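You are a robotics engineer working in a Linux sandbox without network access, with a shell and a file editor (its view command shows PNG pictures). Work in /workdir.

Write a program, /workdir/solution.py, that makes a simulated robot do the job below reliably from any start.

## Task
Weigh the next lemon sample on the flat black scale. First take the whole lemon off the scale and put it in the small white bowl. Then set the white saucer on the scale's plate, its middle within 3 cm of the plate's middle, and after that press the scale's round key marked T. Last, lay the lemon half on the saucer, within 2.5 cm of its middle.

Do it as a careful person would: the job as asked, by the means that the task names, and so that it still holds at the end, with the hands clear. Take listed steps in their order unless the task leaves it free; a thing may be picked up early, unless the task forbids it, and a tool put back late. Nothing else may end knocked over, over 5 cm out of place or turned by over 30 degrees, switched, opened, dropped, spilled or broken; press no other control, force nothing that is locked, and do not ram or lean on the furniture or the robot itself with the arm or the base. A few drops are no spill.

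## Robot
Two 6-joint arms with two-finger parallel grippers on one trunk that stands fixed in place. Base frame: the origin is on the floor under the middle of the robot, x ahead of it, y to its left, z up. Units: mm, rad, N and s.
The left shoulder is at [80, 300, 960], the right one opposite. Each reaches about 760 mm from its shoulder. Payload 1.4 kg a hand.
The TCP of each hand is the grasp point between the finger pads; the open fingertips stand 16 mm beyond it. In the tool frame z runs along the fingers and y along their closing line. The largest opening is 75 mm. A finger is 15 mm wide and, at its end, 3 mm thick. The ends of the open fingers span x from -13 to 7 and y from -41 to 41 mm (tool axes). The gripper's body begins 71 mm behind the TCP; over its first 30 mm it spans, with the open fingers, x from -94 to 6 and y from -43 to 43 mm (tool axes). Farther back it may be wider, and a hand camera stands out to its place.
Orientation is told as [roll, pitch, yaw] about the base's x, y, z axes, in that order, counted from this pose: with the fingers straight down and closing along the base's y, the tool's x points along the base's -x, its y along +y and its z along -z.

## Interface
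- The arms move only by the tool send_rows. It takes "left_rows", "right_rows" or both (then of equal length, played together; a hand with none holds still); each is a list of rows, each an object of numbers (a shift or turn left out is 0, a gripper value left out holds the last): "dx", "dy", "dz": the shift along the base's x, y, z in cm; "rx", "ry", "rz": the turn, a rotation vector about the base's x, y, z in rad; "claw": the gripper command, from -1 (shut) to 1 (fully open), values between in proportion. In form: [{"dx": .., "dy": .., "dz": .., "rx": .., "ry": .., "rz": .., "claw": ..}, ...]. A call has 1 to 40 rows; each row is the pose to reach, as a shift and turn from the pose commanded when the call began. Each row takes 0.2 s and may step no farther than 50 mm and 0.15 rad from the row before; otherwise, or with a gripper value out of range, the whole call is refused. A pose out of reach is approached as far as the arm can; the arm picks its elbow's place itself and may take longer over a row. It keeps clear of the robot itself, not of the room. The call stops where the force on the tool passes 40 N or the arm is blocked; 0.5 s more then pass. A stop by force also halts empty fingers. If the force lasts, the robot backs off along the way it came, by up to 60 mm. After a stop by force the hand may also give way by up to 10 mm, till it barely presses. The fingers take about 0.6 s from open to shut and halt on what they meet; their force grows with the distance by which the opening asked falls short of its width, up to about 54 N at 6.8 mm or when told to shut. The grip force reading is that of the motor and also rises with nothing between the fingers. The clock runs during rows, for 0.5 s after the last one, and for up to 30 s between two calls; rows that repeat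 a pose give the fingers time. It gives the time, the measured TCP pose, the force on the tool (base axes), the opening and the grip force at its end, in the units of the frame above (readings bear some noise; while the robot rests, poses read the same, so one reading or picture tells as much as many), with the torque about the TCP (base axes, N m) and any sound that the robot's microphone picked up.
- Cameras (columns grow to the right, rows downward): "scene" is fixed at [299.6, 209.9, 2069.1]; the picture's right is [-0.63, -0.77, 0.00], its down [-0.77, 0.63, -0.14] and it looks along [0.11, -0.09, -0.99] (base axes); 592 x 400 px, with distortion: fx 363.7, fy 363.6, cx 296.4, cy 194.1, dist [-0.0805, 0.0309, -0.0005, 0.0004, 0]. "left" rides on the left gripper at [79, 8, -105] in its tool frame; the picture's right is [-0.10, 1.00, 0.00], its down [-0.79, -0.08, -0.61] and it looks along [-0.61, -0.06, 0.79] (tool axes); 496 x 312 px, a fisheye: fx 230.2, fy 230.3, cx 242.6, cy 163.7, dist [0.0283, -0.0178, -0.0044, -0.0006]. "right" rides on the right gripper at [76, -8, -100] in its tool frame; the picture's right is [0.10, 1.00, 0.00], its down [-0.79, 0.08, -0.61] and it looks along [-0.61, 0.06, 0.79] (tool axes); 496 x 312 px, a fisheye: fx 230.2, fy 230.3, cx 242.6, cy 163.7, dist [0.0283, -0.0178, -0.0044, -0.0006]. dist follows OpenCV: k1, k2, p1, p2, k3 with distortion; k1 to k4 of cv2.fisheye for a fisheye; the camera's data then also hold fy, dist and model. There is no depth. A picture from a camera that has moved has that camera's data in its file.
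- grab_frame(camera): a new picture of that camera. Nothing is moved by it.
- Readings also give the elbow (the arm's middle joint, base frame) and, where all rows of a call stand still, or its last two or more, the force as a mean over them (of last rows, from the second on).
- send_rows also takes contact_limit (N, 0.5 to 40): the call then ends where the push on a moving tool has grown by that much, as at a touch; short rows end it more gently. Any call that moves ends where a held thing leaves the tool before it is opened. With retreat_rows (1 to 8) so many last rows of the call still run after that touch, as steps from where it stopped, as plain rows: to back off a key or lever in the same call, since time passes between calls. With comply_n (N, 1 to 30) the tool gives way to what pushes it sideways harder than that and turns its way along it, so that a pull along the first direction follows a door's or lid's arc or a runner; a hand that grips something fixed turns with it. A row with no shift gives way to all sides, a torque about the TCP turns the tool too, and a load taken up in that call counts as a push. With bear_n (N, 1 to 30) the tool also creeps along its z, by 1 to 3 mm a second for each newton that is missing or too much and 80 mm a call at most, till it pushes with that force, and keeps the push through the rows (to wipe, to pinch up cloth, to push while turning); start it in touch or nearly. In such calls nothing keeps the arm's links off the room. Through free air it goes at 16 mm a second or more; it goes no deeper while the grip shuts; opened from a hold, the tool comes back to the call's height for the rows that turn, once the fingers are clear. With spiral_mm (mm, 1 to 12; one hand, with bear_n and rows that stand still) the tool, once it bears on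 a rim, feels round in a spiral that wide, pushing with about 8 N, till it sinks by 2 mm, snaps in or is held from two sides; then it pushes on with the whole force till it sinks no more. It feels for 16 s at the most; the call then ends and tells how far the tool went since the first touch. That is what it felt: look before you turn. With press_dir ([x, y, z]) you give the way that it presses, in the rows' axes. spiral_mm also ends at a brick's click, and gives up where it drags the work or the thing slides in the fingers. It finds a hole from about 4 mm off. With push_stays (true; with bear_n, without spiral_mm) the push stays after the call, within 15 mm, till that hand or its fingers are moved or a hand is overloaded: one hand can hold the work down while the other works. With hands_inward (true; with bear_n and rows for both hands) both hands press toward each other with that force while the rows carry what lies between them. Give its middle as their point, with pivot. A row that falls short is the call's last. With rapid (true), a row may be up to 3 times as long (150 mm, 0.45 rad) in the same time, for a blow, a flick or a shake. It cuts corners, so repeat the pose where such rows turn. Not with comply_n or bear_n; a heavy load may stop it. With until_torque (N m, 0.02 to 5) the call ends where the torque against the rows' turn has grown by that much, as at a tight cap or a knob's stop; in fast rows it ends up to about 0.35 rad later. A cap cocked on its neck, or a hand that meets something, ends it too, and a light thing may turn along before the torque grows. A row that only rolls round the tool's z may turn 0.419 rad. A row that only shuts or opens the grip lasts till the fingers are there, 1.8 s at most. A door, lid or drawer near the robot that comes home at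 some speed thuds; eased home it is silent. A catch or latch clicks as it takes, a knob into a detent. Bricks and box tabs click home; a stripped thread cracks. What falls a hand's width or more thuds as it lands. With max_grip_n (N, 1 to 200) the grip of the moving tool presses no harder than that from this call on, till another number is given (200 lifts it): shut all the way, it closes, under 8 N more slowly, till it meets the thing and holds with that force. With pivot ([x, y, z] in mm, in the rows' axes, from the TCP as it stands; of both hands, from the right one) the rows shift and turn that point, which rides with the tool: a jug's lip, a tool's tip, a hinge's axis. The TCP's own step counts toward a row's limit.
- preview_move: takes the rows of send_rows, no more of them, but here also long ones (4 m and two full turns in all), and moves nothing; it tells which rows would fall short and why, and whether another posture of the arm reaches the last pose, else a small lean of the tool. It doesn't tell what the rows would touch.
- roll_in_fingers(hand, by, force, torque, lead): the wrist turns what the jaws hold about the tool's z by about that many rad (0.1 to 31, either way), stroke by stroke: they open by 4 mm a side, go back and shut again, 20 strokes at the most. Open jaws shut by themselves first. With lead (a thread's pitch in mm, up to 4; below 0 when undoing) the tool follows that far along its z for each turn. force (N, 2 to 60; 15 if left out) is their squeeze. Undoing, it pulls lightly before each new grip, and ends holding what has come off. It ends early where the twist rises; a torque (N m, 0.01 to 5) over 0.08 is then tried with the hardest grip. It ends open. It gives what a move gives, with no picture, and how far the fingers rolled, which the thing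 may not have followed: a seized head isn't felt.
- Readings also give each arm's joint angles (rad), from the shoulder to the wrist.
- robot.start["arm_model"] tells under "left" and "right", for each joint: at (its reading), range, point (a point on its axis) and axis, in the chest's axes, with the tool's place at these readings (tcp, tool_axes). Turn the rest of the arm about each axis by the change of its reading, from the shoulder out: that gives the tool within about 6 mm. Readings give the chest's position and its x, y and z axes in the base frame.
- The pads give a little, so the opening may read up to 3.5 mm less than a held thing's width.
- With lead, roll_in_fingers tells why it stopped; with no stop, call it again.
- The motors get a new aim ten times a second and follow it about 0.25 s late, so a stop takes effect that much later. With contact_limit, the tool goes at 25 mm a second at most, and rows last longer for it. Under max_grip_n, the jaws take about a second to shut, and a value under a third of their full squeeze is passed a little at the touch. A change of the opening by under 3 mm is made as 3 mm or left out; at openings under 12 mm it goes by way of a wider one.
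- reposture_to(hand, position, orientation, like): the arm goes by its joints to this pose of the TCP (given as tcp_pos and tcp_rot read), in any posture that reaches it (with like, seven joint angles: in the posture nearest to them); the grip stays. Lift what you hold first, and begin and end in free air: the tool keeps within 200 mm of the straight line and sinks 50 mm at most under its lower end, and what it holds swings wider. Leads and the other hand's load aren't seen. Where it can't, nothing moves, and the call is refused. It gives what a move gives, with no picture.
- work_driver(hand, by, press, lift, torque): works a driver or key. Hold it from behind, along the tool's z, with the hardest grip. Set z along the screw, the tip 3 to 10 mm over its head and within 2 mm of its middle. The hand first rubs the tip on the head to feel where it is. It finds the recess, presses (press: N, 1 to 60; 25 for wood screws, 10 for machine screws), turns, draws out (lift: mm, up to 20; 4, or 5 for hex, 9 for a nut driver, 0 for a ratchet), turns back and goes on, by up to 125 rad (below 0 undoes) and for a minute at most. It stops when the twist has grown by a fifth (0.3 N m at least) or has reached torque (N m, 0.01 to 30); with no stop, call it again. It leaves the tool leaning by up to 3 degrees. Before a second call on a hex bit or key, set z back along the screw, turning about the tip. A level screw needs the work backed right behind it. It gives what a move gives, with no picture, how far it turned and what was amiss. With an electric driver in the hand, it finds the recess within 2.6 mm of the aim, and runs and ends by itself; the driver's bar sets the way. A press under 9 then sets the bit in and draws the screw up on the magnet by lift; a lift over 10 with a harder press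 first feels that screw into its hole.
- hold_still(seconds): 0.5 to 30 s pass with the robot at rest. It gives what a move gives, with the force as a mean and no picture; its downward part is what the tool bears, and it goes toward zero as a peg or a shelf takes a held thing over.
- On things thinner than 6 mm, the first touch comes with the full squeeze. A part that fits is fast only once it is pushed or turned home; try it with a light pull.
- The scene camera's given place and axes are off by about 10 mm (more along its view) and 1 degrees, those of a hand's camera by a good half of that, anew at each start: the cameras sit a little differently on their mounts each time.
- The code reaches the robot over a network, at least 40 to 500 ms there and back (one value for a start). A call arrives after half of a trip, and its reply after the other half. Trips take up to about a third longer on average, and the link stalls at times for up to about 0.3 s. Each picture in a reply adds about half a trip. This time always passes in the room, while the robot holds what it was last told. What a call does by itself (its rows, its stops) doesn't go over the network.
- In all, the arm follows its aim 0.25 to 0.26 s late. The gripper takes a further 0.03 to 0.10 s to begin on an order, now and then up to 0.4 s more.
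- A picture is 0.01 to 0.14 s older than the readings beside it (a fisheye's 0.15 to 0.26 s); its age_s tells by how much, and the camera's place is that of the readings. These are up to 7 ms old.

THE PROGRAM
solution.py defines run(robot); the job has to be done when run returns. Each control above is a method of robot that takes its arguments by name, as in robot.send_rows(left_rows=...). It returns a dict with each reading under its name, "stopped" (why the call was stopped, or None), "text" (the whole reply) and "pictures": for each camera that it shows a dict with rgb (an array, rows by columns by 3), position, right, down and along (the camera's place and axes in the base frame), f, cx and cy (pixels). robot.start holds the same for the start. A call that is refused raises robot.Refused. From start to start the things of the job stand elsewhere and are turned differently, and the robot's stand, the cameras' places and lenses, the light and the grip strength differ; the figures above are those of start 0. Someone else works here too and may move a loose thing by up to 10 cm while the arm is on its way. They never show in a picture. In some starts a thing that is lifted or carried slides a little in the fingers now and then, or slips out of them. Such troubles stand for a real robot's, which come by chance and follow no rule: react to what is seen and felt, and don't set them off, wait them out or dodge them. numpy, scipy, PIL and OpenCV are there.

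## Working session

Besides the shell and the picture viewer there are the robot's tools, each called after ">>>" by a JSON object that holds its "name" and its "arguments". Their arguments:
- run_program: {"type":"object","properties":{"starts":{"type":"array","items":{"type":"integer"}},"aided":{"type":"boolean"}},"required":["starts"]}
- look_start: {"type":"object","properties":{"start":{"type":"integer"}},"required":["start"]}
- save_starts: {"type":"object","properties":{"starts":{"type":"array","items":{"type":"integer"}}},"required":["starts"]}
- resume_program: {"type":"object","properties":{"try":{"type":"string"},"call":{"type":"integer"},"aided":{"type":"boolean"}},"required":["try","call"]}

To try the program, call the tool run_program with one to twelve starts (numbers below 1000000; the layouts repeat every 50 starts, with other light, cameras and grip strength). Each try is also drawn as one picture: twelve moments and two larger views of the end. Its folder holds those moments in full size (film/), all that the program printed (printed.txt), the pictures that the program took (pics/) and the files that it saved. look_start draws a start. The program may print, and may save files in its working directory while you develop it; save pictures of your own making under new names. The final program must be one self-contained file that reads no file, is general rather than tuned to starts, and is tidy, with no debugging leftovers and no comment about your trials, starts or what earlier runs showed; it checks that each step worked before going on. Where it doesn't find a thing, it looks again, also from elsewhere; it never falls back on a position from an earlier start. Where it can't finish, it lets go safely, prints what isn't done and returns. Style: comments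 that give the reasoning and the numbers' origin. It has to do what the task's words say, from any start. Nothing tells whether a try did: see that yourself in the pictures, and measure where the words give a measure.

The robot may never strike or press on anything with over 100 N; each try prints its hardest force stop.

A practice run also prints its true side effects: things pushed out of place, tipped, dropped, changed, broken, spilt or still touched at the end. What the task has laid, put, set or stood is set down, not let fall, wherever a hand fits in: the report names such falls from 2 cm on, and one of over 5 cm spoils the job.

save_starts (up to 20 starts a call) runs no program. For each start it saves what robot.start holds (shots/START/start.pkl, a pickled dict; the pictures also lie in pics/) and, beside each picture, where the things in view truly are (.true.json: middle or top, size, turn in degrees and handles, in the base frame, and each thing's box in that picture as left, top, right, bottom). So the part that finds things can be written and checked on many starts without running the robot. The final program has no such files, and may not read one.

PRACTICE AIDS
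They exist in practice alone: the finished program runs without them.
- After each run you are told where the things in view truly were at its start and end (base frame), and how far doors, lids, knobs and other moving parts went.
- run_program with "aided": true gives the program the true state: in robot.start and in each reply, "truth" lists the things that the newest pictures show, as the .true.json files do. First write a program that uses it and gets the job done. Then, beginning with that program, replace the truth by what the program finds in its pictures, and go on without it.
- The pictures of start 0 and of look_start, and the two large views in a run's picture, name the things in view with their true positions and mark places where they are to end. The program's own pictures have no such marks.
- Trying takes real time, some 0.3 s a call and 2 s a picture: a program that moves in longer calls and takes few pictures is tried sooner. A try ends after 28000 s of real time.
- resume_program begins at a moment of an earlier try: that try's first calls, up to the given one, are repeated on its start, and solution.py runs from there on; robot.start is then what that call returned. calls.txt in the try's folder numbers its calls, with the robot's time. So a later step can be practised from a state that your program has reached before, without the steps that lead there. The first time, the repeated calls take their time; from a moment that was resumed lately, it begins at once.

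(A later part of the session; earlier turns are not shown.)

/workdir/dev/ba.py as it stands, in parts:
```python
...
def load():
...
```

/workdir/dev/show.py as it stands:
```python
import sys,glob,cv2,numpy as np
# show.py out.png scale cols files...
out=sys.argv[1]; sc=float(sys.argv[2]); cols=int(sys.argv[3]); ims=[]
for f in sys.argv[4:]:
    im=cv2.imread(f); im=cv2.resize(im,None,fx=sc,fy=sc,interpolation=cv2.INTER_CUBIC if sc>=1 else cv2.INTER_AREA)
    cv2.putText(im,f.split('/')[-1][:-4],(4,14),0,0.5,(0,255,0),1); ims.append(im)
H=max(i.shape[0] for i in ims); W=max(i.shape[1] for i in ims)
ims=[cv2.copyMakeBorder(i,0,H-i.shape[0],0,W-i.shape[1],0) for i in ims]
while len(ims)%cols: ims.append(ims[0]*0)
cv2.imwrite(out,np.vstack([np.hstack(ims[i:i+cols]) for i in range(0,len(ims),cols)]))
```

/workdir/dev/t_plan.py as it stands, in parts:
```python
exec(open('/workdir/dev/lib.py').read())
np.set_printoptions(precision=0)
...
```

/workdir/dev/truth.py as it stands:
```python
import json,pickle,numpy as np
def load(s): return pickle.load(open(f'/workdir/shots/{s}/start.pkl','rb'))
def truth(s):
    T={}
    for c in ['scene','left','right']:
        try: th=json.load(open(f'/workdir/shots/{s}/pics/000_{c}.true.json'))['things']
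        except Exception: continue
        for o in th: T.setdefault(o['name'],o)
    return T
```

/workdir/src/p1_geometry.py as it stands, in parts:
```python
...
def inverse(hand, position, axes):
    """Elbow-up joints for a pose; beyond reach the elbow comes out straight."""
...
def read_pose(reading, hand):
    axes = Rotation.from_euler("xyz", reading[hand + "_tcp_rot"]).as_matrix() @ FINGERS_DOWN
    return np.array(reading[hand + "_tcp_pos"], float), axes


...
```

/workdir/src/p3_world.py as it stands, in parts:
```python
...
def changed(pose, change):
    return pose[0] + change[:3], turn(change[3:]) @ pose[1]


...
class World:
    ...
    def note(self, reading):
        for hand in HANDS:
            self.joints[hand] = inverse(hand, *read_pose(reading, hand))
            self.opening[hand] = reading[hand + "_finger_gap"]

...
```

```bash
cd /workdir; cut -c1-260 runs/007_start0/trace.txt
```

```text
[  0.0] PREPARE  
[  0.0]   search scene saucer True [425.2 466.5 927.8]
[  0.0]   search scene bowl True [ 598.6 -196.1  933.8]
[  0.0]   search scene lemon True [548.  104.2 961.8]
[  0.0]   search scene half True [508.9 -67.6 928.1]
[  0.0]   search scene scale True [447.  110.8 938. ]
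[  0.0]   view 0 scene saucer:s(84,100)[-2.8 -7.1  2.2] bowl:s(100,100)[ 4.3  4.8 12.5] lemon:s(100,95)[ 1.9  0.2 -4.5] half:s(100,100)[3.8 0.7 7.7] scale:s(100,100)[ 3.5 -2.2  0. ]
[  4.2]   travel left [ 260.  300. 1040.] err [0.2 0.7 0.9]
[  7.6]   travel right [ 260. -300. 1040.] err [-0.9 -1.1  0.1]
[ 11.8]   travel left [ 347.5  159.4 1115. ] err [ 0.7 -2.1 -1.9]
[ 11.8]   calibrate left True support 1.00 [-1.8 -1.7 -9.9]
[ 11.8]   view 1 left saucer:h bowl:s(100,95)[5.9 2.9 9.7] lemon:s(100,95)[2.6 0.4 1.8] half:s(100,100)[ 5.3 -0.7  4.7] scale:s(84,100)[ 5.1 -2.7  0. ]
[ 16.5]   travel left [ 260.  300. 1040.] err [-0.8  0.5 -0.9]
[ 21.8]   travel right [ 280.   -67.6 1115. ] err [ 0.6  2.1 -0.9]
[ 21.8]   calibrate right True support 0.92 [-5.1 -3.1 19.1]
[ 21.8]   view 2 right saucer:s(100,84)[ 0.5 -3.8 -0.6] bowl:s(62,100)[7.  0.7 3.4] lemon:s(100,89)[3.  1.5 0.8] half:s(100,100)[ 5.3 -0.2  1.6] scale:s(100,98)[ 4.4 -0.8  0. ]
[ 27.7]   travel right [ 260. -300. 1040.] err [-0.5  1.1 -1.4]
[ 27.7] SURVEY  
[ 27.7]   view 3 scene saucer:s(100,100)[ 0.6 -4.8 -1.3] bowl:s(100,100)[6.3 1.9 4.6] lemon:s(100,98)[2.1 1.1 1.2] half:s(100,100)[5.3 0.1 2.1] scale:s(100,100)[ 4.6 -1.2  0. ]
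[ 27.7] PICK RIGHT LEMON c1.4 [547.3 100.1 969. ] tilt51 side25 roll-52 bend0.57
[ 39.8]   travel right [ 523.1   34.5 1025.6] err [ 0.4 -2.3  1.2]
[ 39.8]   view 4 right saucer:s(54,77)[-0.1 -4.2  0.2] bowl:h lemon:s(100,100)[1.8 1.7 0.8] half:h scale:s(100,77)[ 4.1 -0.3  0. ]
[ 43.2]   glide right [535.4  67.4 996.5] err [-0.3 -0.7  0.5] [-0.5 -0.  -0.1] F [-6.1, -4.7, -2.0]
[ 43.2]   view 5 right saucer:s(50,68)[-0.6 -3.9  0.8] bowl:h lemon:s(100,100)[1.6 2.  0.4] half:h scale:s(100,98)[3.6 0.1 0. ]
[ 46.1]   glide right [542.2  87.9 979.6] err [ 0.6  0.7 -0.3] [0.4 0.1 0. ] F [-6.0, -5.2, -1.6]
[ 46.1]   view 6 right saucer:h(29,62) bowl:h lemon:s(100,80)[1.5 2.2 0.2] half:h scale:s(100,96)[3.4 0.3 0. ]
[ 48.5]   glide right [546.7 101.2 968.1] err [-0.4  0.6  0.7] [ 0.2 -0.2  0.3] F [-5.9, -4.2, -2.0]
[ 48.5]   view 7 right saucer:h bowl:h lemon:s(100,79)[1.4 2.7 0.1] half:h scale:s(100,89)[3.3 0.4 0. ]
[ 51.7]   fingers right 0 -> 52.2 force 22.6
[ 54.8]   glide right [ 546.8  102.3 1018.7] err [ -3.1  -1.2 -10.5] [-1.1  1.6  0. ] F [-0.9, -0.1, -1.1]
[ 54.8]   view 8 right saucer:h(34,53) bowl:h lemon:s(64,86)[2.4 2.1 0.5] half:h scale:s(100,98)[3.3 0.5 0. ]
[ 54.8]      in hand lemon [-1.  -0.6  5.1] axis [-69.3  -0.7  72.1] tilt 88.4
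[ 54.8] PUT RIGHT LEMON 
[ 54.8]   plan put c0.2 [ 594.7 -195.9  964.7] tilt42 side-1 roll1 bend1.05 
[ 63.5]   travel right [ 594.7 -195.9 1014.7] err [ 0.2 -0.5 -0.9]
[ 63.5]   view 9 right saucer:h bowl:s(88,96)[3.8 0.9 0.2] lemon:s(64,81)[4.3 1.1 0.6] half:s(61,100)[ 3.7  0.8 -0.3] scale:h
[ 63.5]      in hand lemon [-1.3 -0.5  5.1] axis [-69.1  -0.9  72.2] tilt 94.4
[ 63.5]   plan put c0.2 [ 592.4 -198.5  962.8] tilt42 side-1 roll0 bend1.09 
[ 65.8]   glide right [ 592.4 -198.5 1012.8] err [-0.7 -0.1 -4.8] [-0.2  0.7 -0.2] F [6.8, 2.6, 0.7]
[ 65.8]   view 10 right saucer:h bowl:s(80,100)[3.8 0.9 0.4] lemon:s(64,81)[5.3 0.8 0.7] half:s(64,100)[ 3.6  0.7 -0.2] scale:h
[ 65.8]      in hand lemon [-1.6 -0.5  5.3] axis [-69.   -1.1  72.4] tilt 95.1
[ 65.8]   plan put c0.3 [ 592.  -198.6  963. ] tilt42 side-1 roll0 bend1.09 
[ 70.2]   glide right [ 592.  -198.6  979.7] err [ 0.6  0.4 -0.8] [ 0.2 -0.4 -0.1] F [1.2, -0.3, 0.2]
[ 70.2]   view 11 right saucer:h bowl:s(73,95)[3.7 1.6 0.2] lemon:s(64,89)[5.3 2.6 0.2] half:s(62,97)[ 3.6  0.9 -0.2] scale:h
[ 70.2]      in hand lemon [-2.  -0.4  5.7] axis [-68.8  -1.   72.6] tilt 94.1
[ 70.2]   plan put c0.3 [ 591.4 -198.1  962.8] tilt42 side-1 roll0 bend1.09 
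[ 72.7]   glide right [ 591.4 -198.1  962.8] err [-1.3 -0.1 -0.5] [-0.2 -0.  -0.2] F [-1.3, -1.3, -1.7]
[ 72.7] LET_GO RIGHT LEMON 
[ 74.4]   fingers right 66 -> 66.1 force 0.0
[ 77.8]   glide right [ 566.8 -202.5 1017.6] err [5.  0.3 5.3] [ 0.2 -1.2 -0. ] F [0.7, 0.4, -2.1]
[ 83.0]   travel right [ 260. -300. 1040.] err [-0.4  1.2  2.8]
[ 83.0] SURVEY  
[ 83.0]   view 12 scene saucer:s(100,100)[-1.1 -3.6  1.7] bowl:s(86,100)[4.9 2.7 0.5] lemon:s(100,100)[4.7 3.8 1.1] half:s(100,100)[ 3.2  1.5 -0.1] scale:s(100,100)[2.2 0.5 0. ]
[ 83.0] PICK LEFT SAUCER c0.3 [359.  446.1 944.5] tilt66 side-26 roll-75 bend2.61
[ 92.2]   travel left [280.5 421.7 981.1] err [ 1.7 -0.4  5.7]
[ 92.2]   view 13 left saucer:s(100,95)[ 0.3 -2.5  1.8] bowl:h lemon:h half:h scale:h
[ 96.9]   glide left [320.6 435.1 962. ] err [-1.8 -1.2 -7. ] [-1.1  0.9  0.3] F [-1.4, -0.5, 1.6]
[ 96.9]   view 14 left saucer:s(89,72)[ 1.  -2.5  1.9] bowl:h lemon:h half:h scale:h
[100.4]   glide left [345.1 442.4 951.5] err [0.  1.  1.3] [ 0.2 -0.1  0.1] F [-3.2, -1.4, -0.8]
[100.4]   view 15 left saucer:s(91,69)[ 1.2 -2.3  2. ] bowl:h lemon:h half:h scale:h
[103.0]   glide left [361.1 447.5 944.6] err [-0.2  0.5  1. ] [-0.  -0.3  0.1] F [-4.0, -1.6, 0.0]
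[103.0] SETBACK the saucer is not where it was
[103.0]   view 16 left saucer:M(89,60)[ 1.2 -2.3  2. ] bowl:h lemon:h half:h scale:h
[103.0] RECOVER  
[105.0]   fingers left 25 -> 25.5 force 0.1
[108.6]   glide left [317.  434.4 965.1] err [ 1.7 -0.3  2.9] [ 0.7 -0.5 -0.2] F [2.8, 1.5, 0.5]
[117.3]   travel left [ 260.  300. 1040.] err [-1.5  0.5 -2.5]
[117.3] SURVEY  
[117.3]   view 17 scene saucer:s(100,100)[ 0.4 -2.7  1.9] bowl:s(84,96)[ 4.6  3.  -0. ] lemon:s(100,100)[ 4.2  3.8 -0.1] half:s(100,100)[ 3.1  1.9 -0.3] scale:s(100,100)[2.4 1.1 0. ]
[117.3] PICK LEFT SAUCER c0.3 [360.5 446.9 944.7] tilt66 side-25 roll-74 bend2.60
[126.3]   travel left [282.  422.5 981.3] err [ 0.6 -0.4  5.2]
[126.3]   view 18 left saucer:s(100,96)[ 0.7 -2.3  1.9] bowl:h lemon:h half:h scale:h
[130.8]   glide left [321.1 435.2 962.1] err [-2.1  0.2 -6.1] [-0.8  0.8  0.1] F [-2.7, -0.2, 0.9]
[130.8]   view 19 left saucer:s(91,73)[ 1.3 -2.6  1.9] bowl:h lemon:h half:h scale:h
[134.1]   glide left [345.4 442.3 951.6] err [ 0.8 -0.1  1.7] [-0.  -0.3  0.4] F [-2.7, -1.9, 0.4]
[134.1]   view 20 left saucer:s(91,71)[ 1.4 -2.3  2. ] bowl:h lemon:h half:h scale:h
[136.9]   glide left [361.3 447.5 944.5] err [0.8 0.6 0.7] [ 0.1 -0.1  0. ] F [-2.3, -1.5, -0.7]
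[136.9] SETBACK the saucer is not where it was
[136.9]   view 21 left saucer:M(88,61)[ 1.4 -2.3  2. ] bowl:h lemon:h half:h scale:h
[136.9] RECOVER  
[139.0]   fingers left 25 -> 25.1 force 0.0
[142.6]   glide left [318.2 434.5 964.8] err [ 0.8 -0.2  2.3] [ 0.6 -0.4 -0.1] F [3.0, 1.2, 0.2]
[151.2]   travel left [ 260.  300. 1040.] err [-2.2  0.7 -1.8]
[151.2] SURVEY  
[151.2]   view 22 scene saucer:s(100,100)[ 0.7 -2.5  1.9] bowl:s(84,98)[4.3 3.3 0.1] lemon:s(100,100)[ 4.2  3.6 -1.2] half:s(100,100)[ 2.9  2.2 -0.2] scale:s(100,100)[2.4 1.3 0. ]
[151.2] PICK LEFT SAUCER c0.3 [360.7 447.1 944.7] tilt66 side-25 roll-74 bend2.60
[160.1]   travel left [282.3 422.7 981.3] err [ 0.2 -1.1  4.3]
[160.1]   view 23 left saucer:s(100,95)[ 0.9 -2.3  1.9] bowl:h lemon:h half:h scale:h
[164.7]   glide left [321.3 435.3 962.1] err [-1.4  0.2 -5.5] [-0.8  0.6  0.4] F [-0.9, 0.1, 1.9]
[164.7]   view 24 left saucer:s(91,71)[ 1.3 -2.5  1.9] bowl:h lemon:h half:h scale:h
[167.8]   glide left [345.3 442.4 951.5] err [ 0.8 -1.2  0.7] [ 0.1 -0.1 -0. ] F [-3.3, -1.1, -0.1]
[167.8]   view 25 left saucer:s(91,69)[ 1.2 -2.2  1.9] bowl:h lemon:h half:h scale:h
[170.4]   glide left [361.1 447.6 944.5] err [-0.3  1.   0.4] [ 0.1 -0.1 -0. ] F [-3.2, -0.5, 3.1]
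[170.4] SETBACK the saucer is not where it was
[170.4]   view 26 left saucer:M(88,61)[ 1.2 -2.2  1.9] bowl:h lemon:h half:h scale:h
[170.4] RECOVER  
[172.4]   fingers left 25 -> 24.9 force 0.1
[176.0]   glide left [316.8 435.1 964.6] err [ 1.  -0.7  2.6] [ 0.7 -0.6 -0.3] F [2.3, 0.6, -0.6]
[184.6]   travel left [ 260.  300. 1040.] err [-1.5  0.8 -1.5]
[184.6] SURVEY  
[184.6]   view 27 scene saucer:s(100,100)[ 0.7 -2.3  1.8] bowl:s(86,98)[4.  3.6 0.2] lemon:s(100,100)[ 4.3  3.4 -2.3] half:s(100,100)[ 2.8  2.4 -0.1] scale:s(100,100)[2.4 1.4 0.1]
[184.6] PICK LEFT SAUCER c0.3 [360.8 447.3 944.6] tilt66 side-25 roll-74 bend2.60
[193.8]   travel left [282.3 422.8 981.2] err [ 0.9 -1.1  3.7]
[193.8]   view 28 left saucer:s(100,98)[ 0.7 -2.1  1.8] bowl:h lemon:h half:h scale:h
[198.2]   glide left [321.1 435.4 962. ] err [-0.2  0.6 -4. ] [-0.8  0.7  0.2] F [-0.5, -0.8, 1.9]
[198.2]   view 29 left saucer:s(89,76)[ 0.9 -2.3  1.9] bowl:h lemon:h half:h scale:h
[201.4]   glide left [345.  442.6 951.5] err [-0.6 -0.4  0.6] [-0.2  0.2  0.2] F [-3.3, -1.9, 0.4]
[201.4]   view 30 left saucer:s(89,68)[ 1.1 -2.1  1.9] bowl:h lemon:h half:h scale:h
[204.3]   glide left [361.  447.6 944.5] err [-1.3  0.1  0.5] [ 0.2 -0.3  0. ] F [-2.6, -0.7, -0.1]
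[204.3]   view 31 left saucer:s(89,62)[ 1.2 -1.8  1.9] bowl:h lemon:h half:h scale:h
[206.3]   glide left [361.2 448.  944.5] err [ 0.5  0.7 -0.2] [ 0.  -0.1 -0.1] F [-1.6, -2.0, 0.0]
[208.2]   fingers left 0 -> 2.1 force 54.2
[210.5]   glide left [361.  448.4 963.6] err [ -3.3  -2.7 -11.3] [-1.3  1.8  0.4] F [-0.1, -0.3, -4.6]
[210.5]   view 32 left saucer:s(70,67)[-0.5 -0.9  2.6] bowl:h lemon:h half:h scale:h
[210.5]      in hand saucer [ -2.1 -11.1  72.6] axis [  0.5 -92.3 -38.4] tilt 3.5
[210.5] PUT LEFT SAUCER 
[210.5]   plan put c0.1 [483.4 137.5 958.3] tilt66 side-5 roll-84 bend2.21 
[218.0]   travel left [483.4 137.5 980.3] err [-3.7 -0.9 -4.8]
[218.0]   view 33 left saucer:s(71,72)[1.8 0.7 0.9] bowl:h lemon:h half:h scale:s(100,100)[2.3 1.  0.1]
[218.0]      in hand saucer [ -1.7 -11.   72.9] axis [  0.6 -92.7 -37.5] tilt 3.0
[218.0]   plan put c0.2 [482.8 137.6 957.3] tilt67 side-5 roll-84 bend2.23 
[220.4]   glide left [482.8 137.6 979.3] err [1.3 0.5 0.6] [ 0.1 -0.1 -0.1] F [2.9, 0.4, -2.4]
[220.4]   view 34 left saucer:s(71,82)[3.1 0.6 1.2] bowl:h lemon:h half:h scale:s(100,100)[2.3 1.3 0.1]
[220.4]      in hand saucer [ -1.6 -11.6  74. ] axis [  0.9 -93.  -36.8] tilt 1.7
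[220.4]   plan put c0.2 [481.7 138.5 957.4] tilt67 side-5 roll-84 bend2.23 
[222.8]   glide left [481.7 138.5 964.7] err [ 1.2 -0.4  1.9] [-0.2  0.1  0.2] F [-0.2, 0.2, 0.7]
[222.8]   view 35 left saucer:s(71,72)[3.1 0.8 0. ] bowl:h lemon:h half:h scale:s(100,100)[1.9 1.3 0.1]
[222.8]      in hand saucer [ -1.4 -11.4  74.4] axis [  0.7 -92.8 -37.2] tilt 1.4
[222.8]   plan put c0.2 [481.1 138.8 957.6] tilt67 side-5 roll-84 bend2.23 
[225.1]   glide left [481.1 138.8 957.6] err [-1.   0.7  0.2] [ 0.1 -0.2 -0.1] F [0.0, -0.6, 0.3]
[225.1] LET_GO LEFT SAUCER 
[226.8]   fingers left 18 -> 18.1 force 0.3
[230.2]   glide left [429.8 158.5 985.6] err [ 4.2 -2.1 15.8] [-1.  -2.9  0.1] F [3.8, -1.8, -0.4]
[237.7]   travel left [ 260.  300. 1040.] err [-0.3  1.1 -2.1]
[237.7] SURVEY  
[237.7]   view 36 scene saucer:s(100,100)[3.1 0.8 0. ] bowl:s(86,100)[4.5 3.2 0.5] lemon:s(100,100)[ 5.1  2.6 -3.1] half:s(100,100)[ 3.6  2.  -0.1] scale:s(100,100)[3.5 1.  0.1]
[237.7] TARE  
[243.6]   travel left [ 449.9   57.  1002.6] err [-1.1 -0.9  3.9]
[243.6]   view 37 left saucer:s(100,100)[2.9 1.1 0. ] bowl:h(30,65) lemon:h(21,0) half:s(64,97)[3.4 1.6 0.1] scale:s(84,100)[3.  0.8 0.1]
[246.3]   glide left [449.4  56.8 982.6] err [ 0.3 -0.6 -0.3] [-0.  -0.  -0.1] F [-6.8, 3.1, -2.9]
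[246.3]   view 38 left saucer:s(100,100)[2.9 1.2 0.1] bowl:h lemon:h half:s(48,93)[ 3.4  1.7 -0. ] scale:s(98,100)[3.  0.9 0. ]
[252.0]   glide left [449.4  56.9 965.6] err [-0.9 -0.3 -0.4] [-0.3  0.1  0.2] F [0.1, -1.0, -0.3]
[253.4]   !! stopped in row 3 (left hand): the force on the tool changed by as much as was asked; the commanded pose now lies on the row's line, as far along as the tool got ["stopped in row 3 (left hand): the force on the tool changed by as much as was asked;
[255.6]   glide left [449.4  56.9 987.6] err [1.  0.7 1. ] [ 0.  -0.1  0.4] F [1.8, -1.7, 0.1]
[257.4]   view 39 left saucer:s(100,100)[2.9 1.3 0.1] bowl:h(23,62) lemon:h half:s(57,97)[3.4 1.7 0. ] scale:s(96,100)[3.  0.8 0. ]
[263.2]   travel left [ 260.  300. 1040.] err [ 0.3 -1.7  1.3]
[263.2] SURVEY  
[263.2]   view 40 scene saucer:s(100,100)[2.5 1.  0.1] bowl:s(86,100)[4.4 3.5 0.7] lemon:s(100,100)[ 5.2  2.6 -4.1] half:s(100,100)[3.3 2.  0.1] scale:s(100,100)[3.4 0.9 0. ]
[263.2] PICK LEFT HALF c0.0 [504.3 -62.8 940.7] tilt36 side2 roll2 bend0.69
[270.1]   travel left [ 463.3  -29.3 1013.6] err [ 1.6  4.3 -3.4]
[270.1]   view 41 left saucer:s(52,100)[2.6 1.3 0.1] bowl:s(91,63)[4.2 3.  0.8] lemon:h half:s(100,100)[3.6 1.1 0.2] scale:h
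[273.2]   glide left [484.1 -47.  977.2] err [-0.3 -0.   0.7] [-0.  -0.3 -0.4] F [-3.8, 3.9, -1.1]
[273.2]   view 42 left saucer:h bowl:M(96,50)[4.2 3.  0.9] lemon:h(29,100) half:s(100,100)[3.9 0.9 0.2] scale:h
[276.1]   glide left [496.7 -57.2 955.4] err [ 0.2 -0.9  1.7] [-0.  -0.1  0.3] F [-4.5, 3.1, -0.3]
[276.1]   view 43 left saucer:h bowl:M(86,31)[4.3 2.7 0.6] lemon:s(30,100)[ 5.   3.2 -1.8] half:s(100,100)[3.6 0.3 0. ] scale:h
[280.0]   glide left [504.6 -64.5 940.7] err [-0.7 -0.2 -1. ] [0.2 0.4 0.1] F [-5.9, 5.0, -1.2]
[280.0]   view 44 left saucer:h bowl:M(62,34)[4.3 2.7 0.6] lemon:h half:s(100,95)[4.1 0.5 0. ] scale:h
[285.2]   glide left [505.1 -64.4 940.7] err [ 0.1  0.2 -0.6] [-0.   0.3  0.4] F [-0.4, -0.3, 0.9]
[289.4]   fingers left 0 -> 53.0 force 15.8
[291.7]   glide left [504.9 -65.1 965.9] err [-1.7  2.2 -2.4] [0.8 0.2 0.1] F [-5.8, 6.1, -3.2]
[291.7]   view 45 left saucer:h bowl:h lemon:s(32,94)[ 5.   3.3 -1.6] half:s(75,83)[ 6.  -0.2 -1. ] scale:h
[291.7]      in hand half [ 6.   0.4 19.3] axis [-58.9  -1.2 -80.8] tilt 1.3
[291.7] PUT LEFT HALF 
[291.7]   plan put c0.0 [540.4 117.  966.6] tilt36 side2 roll2 bend1.07 
[296.5]   travel left [540.4 117.  994.6] err [ 0.5 -3.3 -2.1]
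[296.5]   view 46 left saucer:s(64,100)[3.  1.6 0.1] bowl:M(64,53)[4.3 2.8 0.6] lemon:M(100,45)[ 5.   3.3 -1.6] half:s(75,95)[ 6.7  0.8 -2.3] scale:h
[296.5]      in hand half [ 5.  -0.1 20.3] axis [-57.9  -1.8 -81.5] tilt 1.1
[296.5]   plan put c0.0 [539.7 118.4 967. ] tilt36 side2 roll2 bend1.08 
[298.6]   glide left [539.7 118.4 995. ] err [0.4 1.3 0. ] [ 0.1 -0.1  0.3] F [5.3, -2.3, 2.1]
[298.6]   view 47 left saucer:s(70,100)[2.9 1.8 0.1] bowl:M(66,51)[4.3 2.8 0.6] lemon:M(100,45)[ 5.   3.3 -1.6] half:s(77,98)[ 6.8  0.2 -2.3] scale:h
[298.6]      in hand half [ 4.2 -0.3 21. ] axis [-56.6  -1.7 -82.4] tilt 1.9
[298.6]   plan put c0.1 [538.6 119.2 967.5] tilt36 side1 roll2 bend1.08 
[301.0]   glide left [538.6 119.2 976.8] err [ 0.2  0.4 -0.9] [ 0.   0.2 -0.1] F [5.2, -3.0, 1.3]
[301.0]   view 48 left saucer:s(79,100)[3.3 1.7 0.1] bowl:M(100,43)[4.3 2.8 0.6] lemon:h(29,100) half:s(75,93)[ 7.5  0.5 -2.5] scale:s(32,100)[3.5 0.6 0. ]
[301.0]      in hand half [ 4.  -0.1 21. ] axis [-55.2  -1.9 -83.3] tilt 2.6
[301.0]   plan put c0.1 [539.2 119.1 967.5] tilt35 side1 roll2 bend1.05 
[304.8]   glide left [539.2 119.1 967.5] err [-0.9 -0.2  0.9] [-0.1  0.  -0.3] F [-5.3, 1.1, -2.9]
[304.8] LET_GO LEFT HALF 
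[306.6]   fingers left 68 -> 68.0 force 0.1
[309.9]   glide left [ 521.4  126.  1026.6] err [ 1.7 -0.3 -2.3] [ 0.  -0.2  0.1] F [-1.1, 0.2, -2.5]
```

View /workdir/runs/007_start0/film.png

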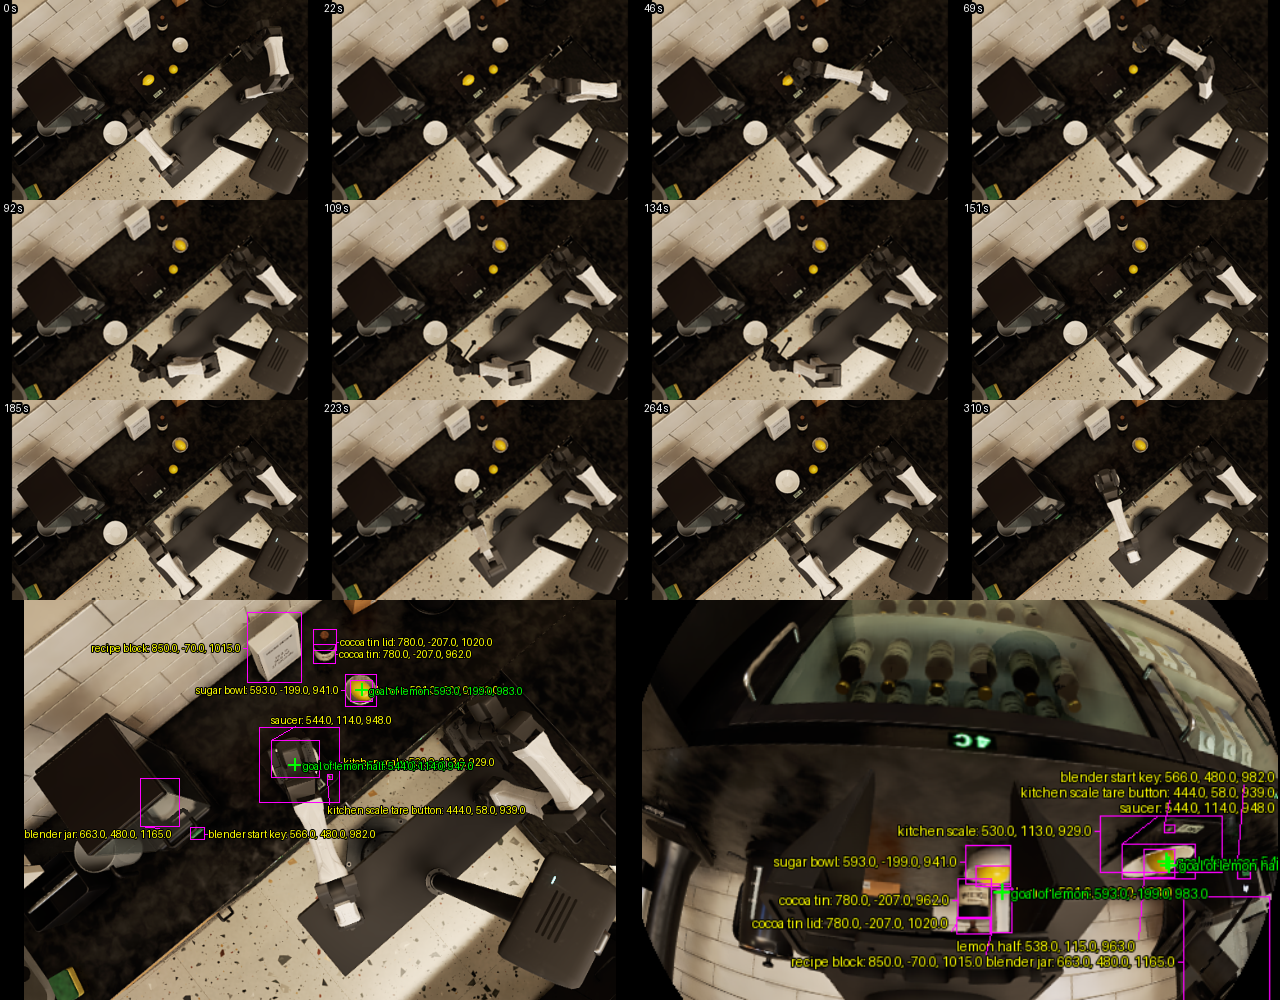

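```bash
cd /workdir; cat > dev/ann.sh <<'E'
#!/bin/bash
# ann.sh run scale cols ids...
r=$(ls -d /workdir/runs/$1* | head -1); sc=$2; c=$3; shift 3
python3 /workdir/dev/show.py /workdir/v/a.png $sc $c $(for i in "$@"; do printf "$r/ann_%03d.jpg " $i; done)
E
chmod +x dev/ann.sh; dev/ann.sh 007 1.5 2 14 16 32 35 42 46; grep -a "stopped in row" runs/007_start0/trace.txt | cut -c1-700
```

```text
[253.4]   !! stopped in row 3 (left hand): the force on the tool changed by as much as was asked; the commanded pose now lies on the row's line, as far along as the tool got ["stopped in row 3 (left hand): the force on the tool changed by as much as was asked; the commanded pose now lies on the row's line, as far along as the tool got"]
```

View /workdir/v/a.png

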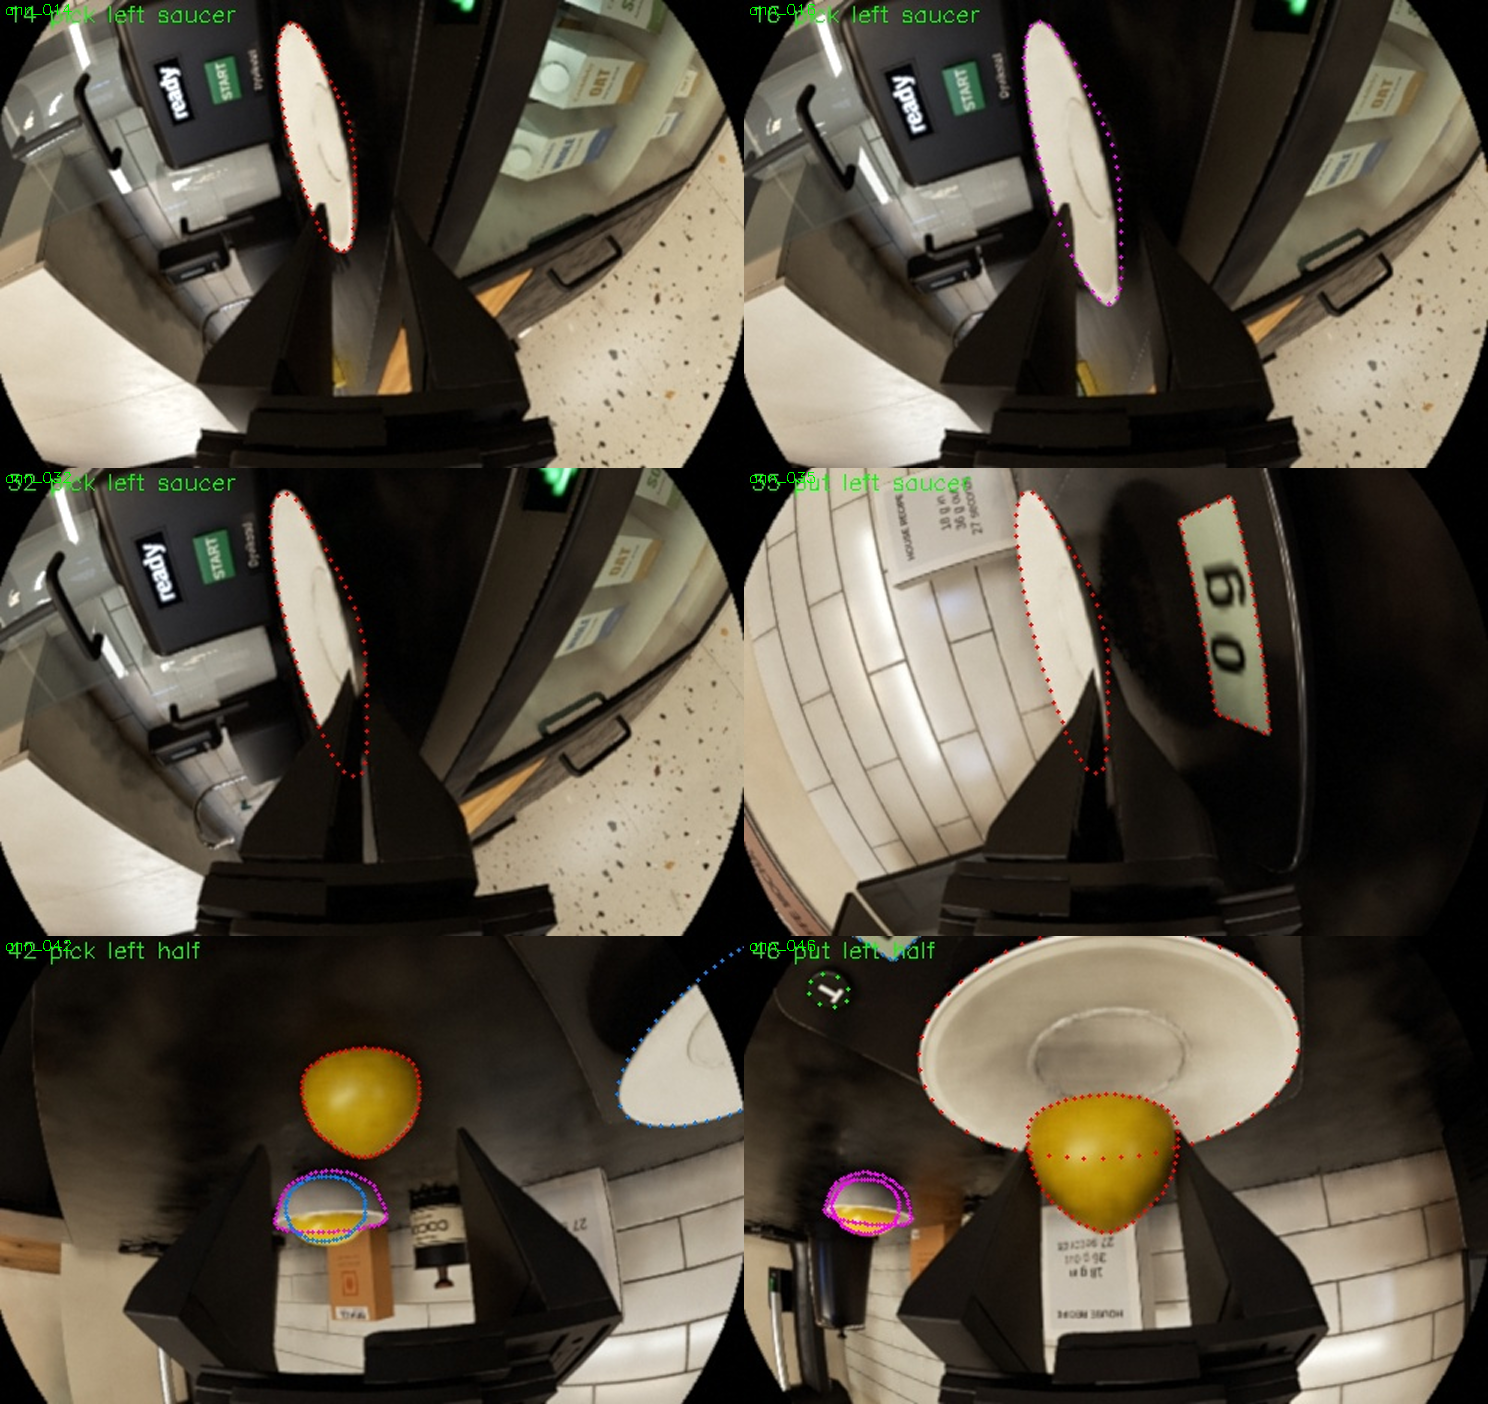

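```bash
cd /workdir; python3 - <<'E'
import pickle,cv2,numpy as np
st,L=pickle.load(open('runs/007_start0/log.pkl','rb'))
P=[e[2]['pictures'][e[1]['camera']] for e in L if e[0]=='pic']; P=[st['pictures']['scene']]+P
def c(i,x0,x1,y0,y1,s,g=1.0):
    im=P[i]['rgb'][y0:y1,x0:x1,::-1]; im=(255*(im/255.)**g).astype(np.uint8); return cv2.resize(im,None,fx=s,fy=s,interpolation=cv2.INTER_CUBIC)
a=np.hstack([c(i,160,280,0,220,3,.6) for i in (13,16,32,35)])
b=np.hstack([cv2.resize(P[i]['rgb'][...,::-1],(480,302)) for i in (37,38,39)])
cv2.imwrite('v/a.png',np.vstack([a,b]))
E
```

```text
(no output)
```

View /workdir/v/a.png

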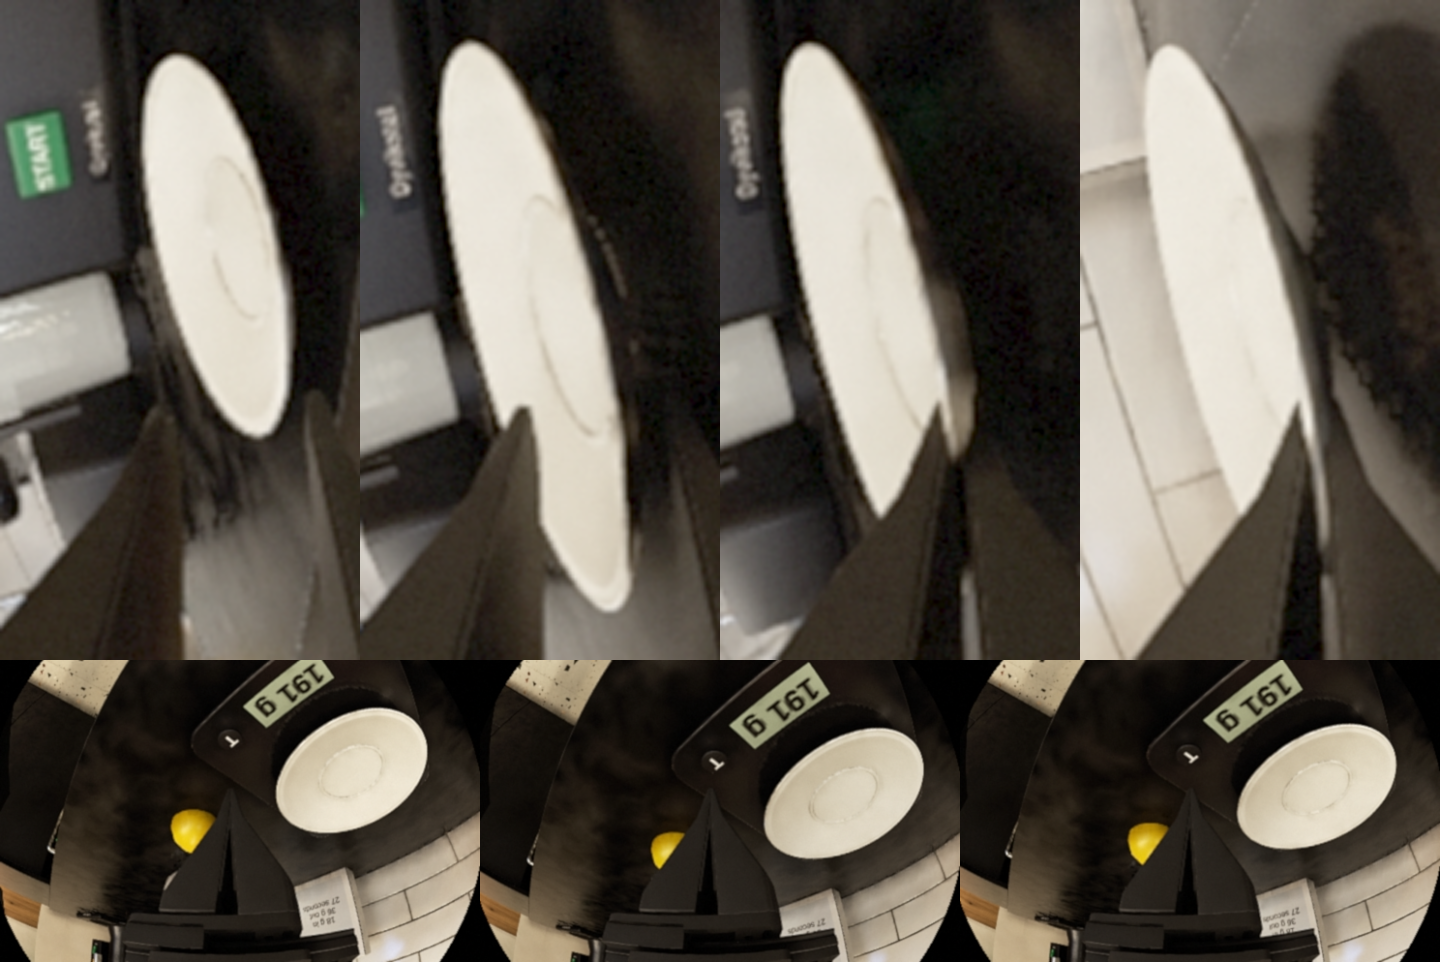

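```bash
cd /workdir; cat > dev/lag.py <<'E'
exec(open('/workdir/dev/lib.py').read())
np.set_printoptions(precision=2,sign=' ',floatmode='fixed')
st,L=pickle.load(open(glob.glob(f'runs/{sys.argv[1]}*')[0]+'/log.pkl','rb'))
h=sys.argv[2]; aim=read_pose(st,h); q0=inverse(h,*aim)
for e in L:
    if e[0]!='rows' or h+'_rows' not in e[1]: continue
    rows=e[1][h+'_rows']; r=e[2]
    A=[changed(aim,np.array([w[k] for k in("dx","dy","dz","rx","ry","rz")])*[10,10,10,1,1,1]) for w in rows]; aim=A[-1]
    q=inverse(h,*read_pose(r,h)); qa=inverse(h,*aim)
    print('%5.1f n%2d gap%3.0f'%(r['t'],len(rows),r[h+'_finger_gap']),'lag',np.degrees(qa-q),'moved',np.array2string(np.degrees(q-q0),precision=1,floatmode='fixed'),'dz %.1f'%(aim[0]-read_pose(r,h)[0])[2]); q0=q
    if r['stopped']: aim=read_pose(r,h)
E
python3 dev/lag.py 007 left | tail -48
```

```text
151.2 n39 gap 75 lag [-0.32 -0.01 -0.45  0.42  0.24  0.50] moved [-55.0  11.3 -55.7  88.2  34.4  72.9] dz 2.0
160.1 n38 gap 25 lag [ 0.21 -0.03  0.68 -0.90 -0.35 -0.32] moved [ 64.6 -25.9  52.7 -65.3 -42.3 -65.5] dz -1.7
164.7 n17 gap 25 lag [-0.35  0.22  0.22 -0.67  0.09 -0.29] moved [ -9.9  17.3   3.4 -24.3   8.7  -7.8] dz -0.3
167.8 n 9 gap 25 lag [ 0.08  0.50 -0.53 -0.66 -0.27 -0.04] moved [ -5.6   9.5  -1.4 -10.6   4.6  -2.8] dz 3.4
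170.4 n 7 gap 25 lag [-0.20  0.38 -0.49 -0.49 -0.00 -0.19] moved [-1.8  7.2 -1.5 -6.1  1.6 -0.9] dz 2.8
172.4 n 4 gap 25 lag [-0.22  0.42 -0.45 -0.57  0.01 -0.20] moved [ 0.0 -0.0 -0.0  0.1 -0.0  0.0] dz 2.6
176.0 n14 gap 25 lag [ 0.32 -0.21  0.03  0.93 -0.41  0.49] moved [  8.2 -19.5   2.6  18.2  -7.6   4.4] dz -2.0
184.6 n39 gap 75 lag [-0.38  0.10 -0.45  0.23  0.40  0.22] moved [-55.4  11.8 -56.0  88.2  35.0  73.0] dz 1.8
193.8 n39 gap 24 lag [ 0.28 -0.21  0.43 -0.40 -0.11 -0.34] moved [ 64.3 -25.9  53.2 -66.1 -42.2 -66.2] dz -0.9
198.2 n16 gap 24 lag [-0.06 -0.09  0.48 -0.60  0.21 -0.33] moved [ -9.9  17.0   2.7 -22.9   8.8  -7.4] dz -1.1
201.4 n10 gap 24 lag [ 0.01  0.54 -0.07 -1.59 -0.03 -0.26] moved [ -5.0   8.9  -1.0 -10.1   4.3  -2.7] dz 3.1
204.3 n 8 gap 24 lag [-0.32  0.77 -0.43 -1.14  0.28 -0.35] moved [-2.2  7.2 -0.9 -7.5  1.8 -1.1] dz 2.5
206.3 n 4 gap 24 lag [-0.40  0.36 -0.31 -0.16  0.44 -0.42] moved [-0.2  0.8 -0.6  0.1  0.1 -0.0] dz 0.7
208.2 n 4 gap  2 lag [-0.35  0.25 -0.20 -1.04  0.20 -0.29] moved [-0.0  0.1 -0.1  0.9  0.2 -0.1] dz 3.4
210.5 n 8 gap  2 lag [-0.10 -1.21 -0.96 -2.00 -0.62 -0.36] moved [-0.3 -5.2 -2.5  9.9  0.8  0.1] dz 19.9
218.0 n31 gap  2 lag [-0.05 -0.24 -1.39 -3.12 -0.72 -0.14] moved [-60.2  21.8 -21.8  -4.1  19.1  -9.0] dz 24.3
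220.4 n 5 gap  2 lag [-0.23 -1.36 -0.39 -3.25  0.06 -0.90] moved [-0.0 -0.1  0.0 -1.9  0.7 -0.3] dz 26.4
222.8 n 6 gap  2 lag [-0.16 -0.29  0.07 -3.84 -0.09 -0.61] moved [-0.1  1.8  1.8 -3.4  0.2 -0.4] dz 17.1
225.1 n 5 gap  2 lag [ 0.07 -0.06 -0.20 -3.69 -0.55 -0.27] moved [ 0.2  1.0  1.7 -2.8 -0.3  0.5] dz 16.6
226.8 n 4 gap 18 lag [-0.04 -0.04 -0.20 -2.24 -0.10 -0.31] moved [ 0.1 -0.0 -0.0 -1.5 -0.4  0.0] dz 10.7
230.2 n13 gap 18 lag [ 0.22 -0.36  0.33  0.38 -0.29  0.20] moved [  1.6 -17.6   8.2   6.3  -1.5   0.2] dz -1.7
237.7 n33 gap 75 lag [ 0.05  0.08 -0.42  0.18  0.10  0.27] moved [ 11.4  -9.9 -41.3 103.4   9.0  85.9] dz 1.7
243.6 n23 gap  0 lag [-0.19  0.72 -0.63  0.32 -0.28  0.28] moved [-32.7  64.8 -67.6   6.5  -1.8   6.9] dz -2.8
246.3 n 7 gap  0 lag [ 0.20  0.54 -0.38  0.27 -0.26  0.20] moved [ 0.2  3.2 -0.3  0.8 -0.4  0.1] dz -2.5
248.9 n 7 gap  0 lag [ 0.45 -0.55 -0.27 -0.03 -0.26  0.26] moved [ 0.1 -1.8  7.8 -5.6 -0.0  0.0] dz 5.4
250.4 n 4 gap  0 lag [ 0.37 -0.57 -0.00  0.12 -0.24  0.07] moved [ 0.3 -0.1 -1.5  0.8 -0.0  0.2] dz 4.4
252.0 n 4 gap  0 lag [ 0.00 -0.30  0.12 -0.21  0.00 -0.29] moved [-0.1 -0.3  1.5 -0.8 -0.2 -0.4] dz 1.8
253.4 n10 gap  0 lag [ 0.12 -1.39  5.96 -5.17  0.77  0.69] moved [-0.1  0.2  0.3 -0.2  0.1 -0.1] dz -15.3
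255.6 n 7 gap  0 lag [ 0.05 -0.59  0.07  0.12  0.17  0.52] moved [ 0.2 -2.5 -1.5  0.8  0.3  0.1] dz 4.2
257.4 n 5 gap  0 lag [ 0.04 -0.64  0.17  0.07  0.17  0.51] moved [ 0.0  0.0 -0.1  0.1 -0.0  0.0] dz 4.1
263.2 n23 gap 75 lag [ 0.53 -0.09  0.73  0.41 -0.35  0.29] moved [ 32.4 -64.6  61.7  -2.8   1.2  -5.9] dz -3.8
270.1 n26 gap 75 lag [-0.34  1.10 -0.95  0.85 -0.24  0.48] moved [-39.4  56.8 -48.7 -23.2   0.6  -1.1] dz -5.4
273.2 n10 gap 75 lag [-0.29  1.48 -1.52  0.67 -0.22  0.11] moved [-0.6  6.1 -2.4 -4.4 -0.3  0.7] dz -5.3
276.1 n 8 gap 75 lag [-0.18  1.26 -0.80  0.21  0.11 -0.21] moved [-0.0  5.1 -4.0 -0.9  0.4 -0.7] dz -7.4
278.5 n 6 gap 75 lag [ 0.05  1.62 -1.76  0.94 -0.35  0.27] moved [ 0.2  2.5 -0.3 -2.4 -0.3  0.2] dz -6.5
280.0 n 4 gap 75 lag [-0.24  1.24 -1.16  0.96  0.26 -0.18] moved [-0.2  0.7 -1.6  1.3  0.1 -0.2] dz -6.6
282.0 n 4 gap 75 lag [ 0.04  0.54 -1.40  1.30  0.02  0.44] moved [ 0.2 -0.5  1.2 -1.4  0.2  0.2] dz 1.1
283.6 n 4 gap 75 lag [-0.03  1.52 -1.50  1.48 -0.22  0.28] moved [-0.0  0.2 -1.5  1.4 -0.6  0.2] dz -8.2
285.2 n 4 gap 75 lag [-0.07  1.32 -0.54  0.59  0.33  0.08] moved [-0.0  0.2  0.3 -0.2  0.4 -0.6] dz -10.5
289.4 n 4 gap 53 lag [-0.04  1.08 -0.55  0.71  0.47  0.41] moved [-0.0  0.2  0.0 -0.1 -0.1 -0.3] dz -8.3
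291.7 n 8 gap 53 lag [ 0.04  1.23 -1.78  1.08 -0.01  0.33] moved [-0.1  1.3 -8.5  7.9  0.5  0.1] dz -2.9
296.5 n17 gap 53 lag [ 0.34 -0.62 -0.04 -0.20 -0.32  0.20] moved [ 18.5 -18.0  23.6  -6.1  -0.8   1.5] dz 6.0
298.6 n 4 gap 53 lag [ 0.27 -0.58 -0.11 -0.17  0.00 -0.27] moved [ 0.6 -1.1  1.4 -0.6  0.5 -0.6] dz 6.0
301.0 n 6 gap 53 lag [ 0.19 -0.77  0.04 -0.30 -0.47  0.20] moved [ 0.1 -0.3  4.8 -4.2 -0.4  0.3] dz 6.9
303.2 n 5 gap 53 lag [ 0.20  0.91 -0.65  0.17 -0.50  0.07] moved [ 0.0  0.2  0.9 -0.7 -0.2 -0.7] dz -4.1
304.8 n 4 gap 53 lag [ 0.17  1.10 -1.42  0.71 -0.22  0.45] moved [ 0.0  0.5 -0.6  0.6 -0.3  0.7] dz -1.9
306.6 n 4 gap 68 lag [ 0.13  0.85 -0.74  0.51 -0.18  0.43] moved [ 0.0  0.2 -0.7  0.2 -0.0  0.0] dz -3.7
309.9 n13 gap 68 lag [ 0.13 -0.24 -1.16  1.23 -0.28  0.43] moved [ 0.1 -3.6 -6.9 10.4  0.1  0.0] dz 6.8
```

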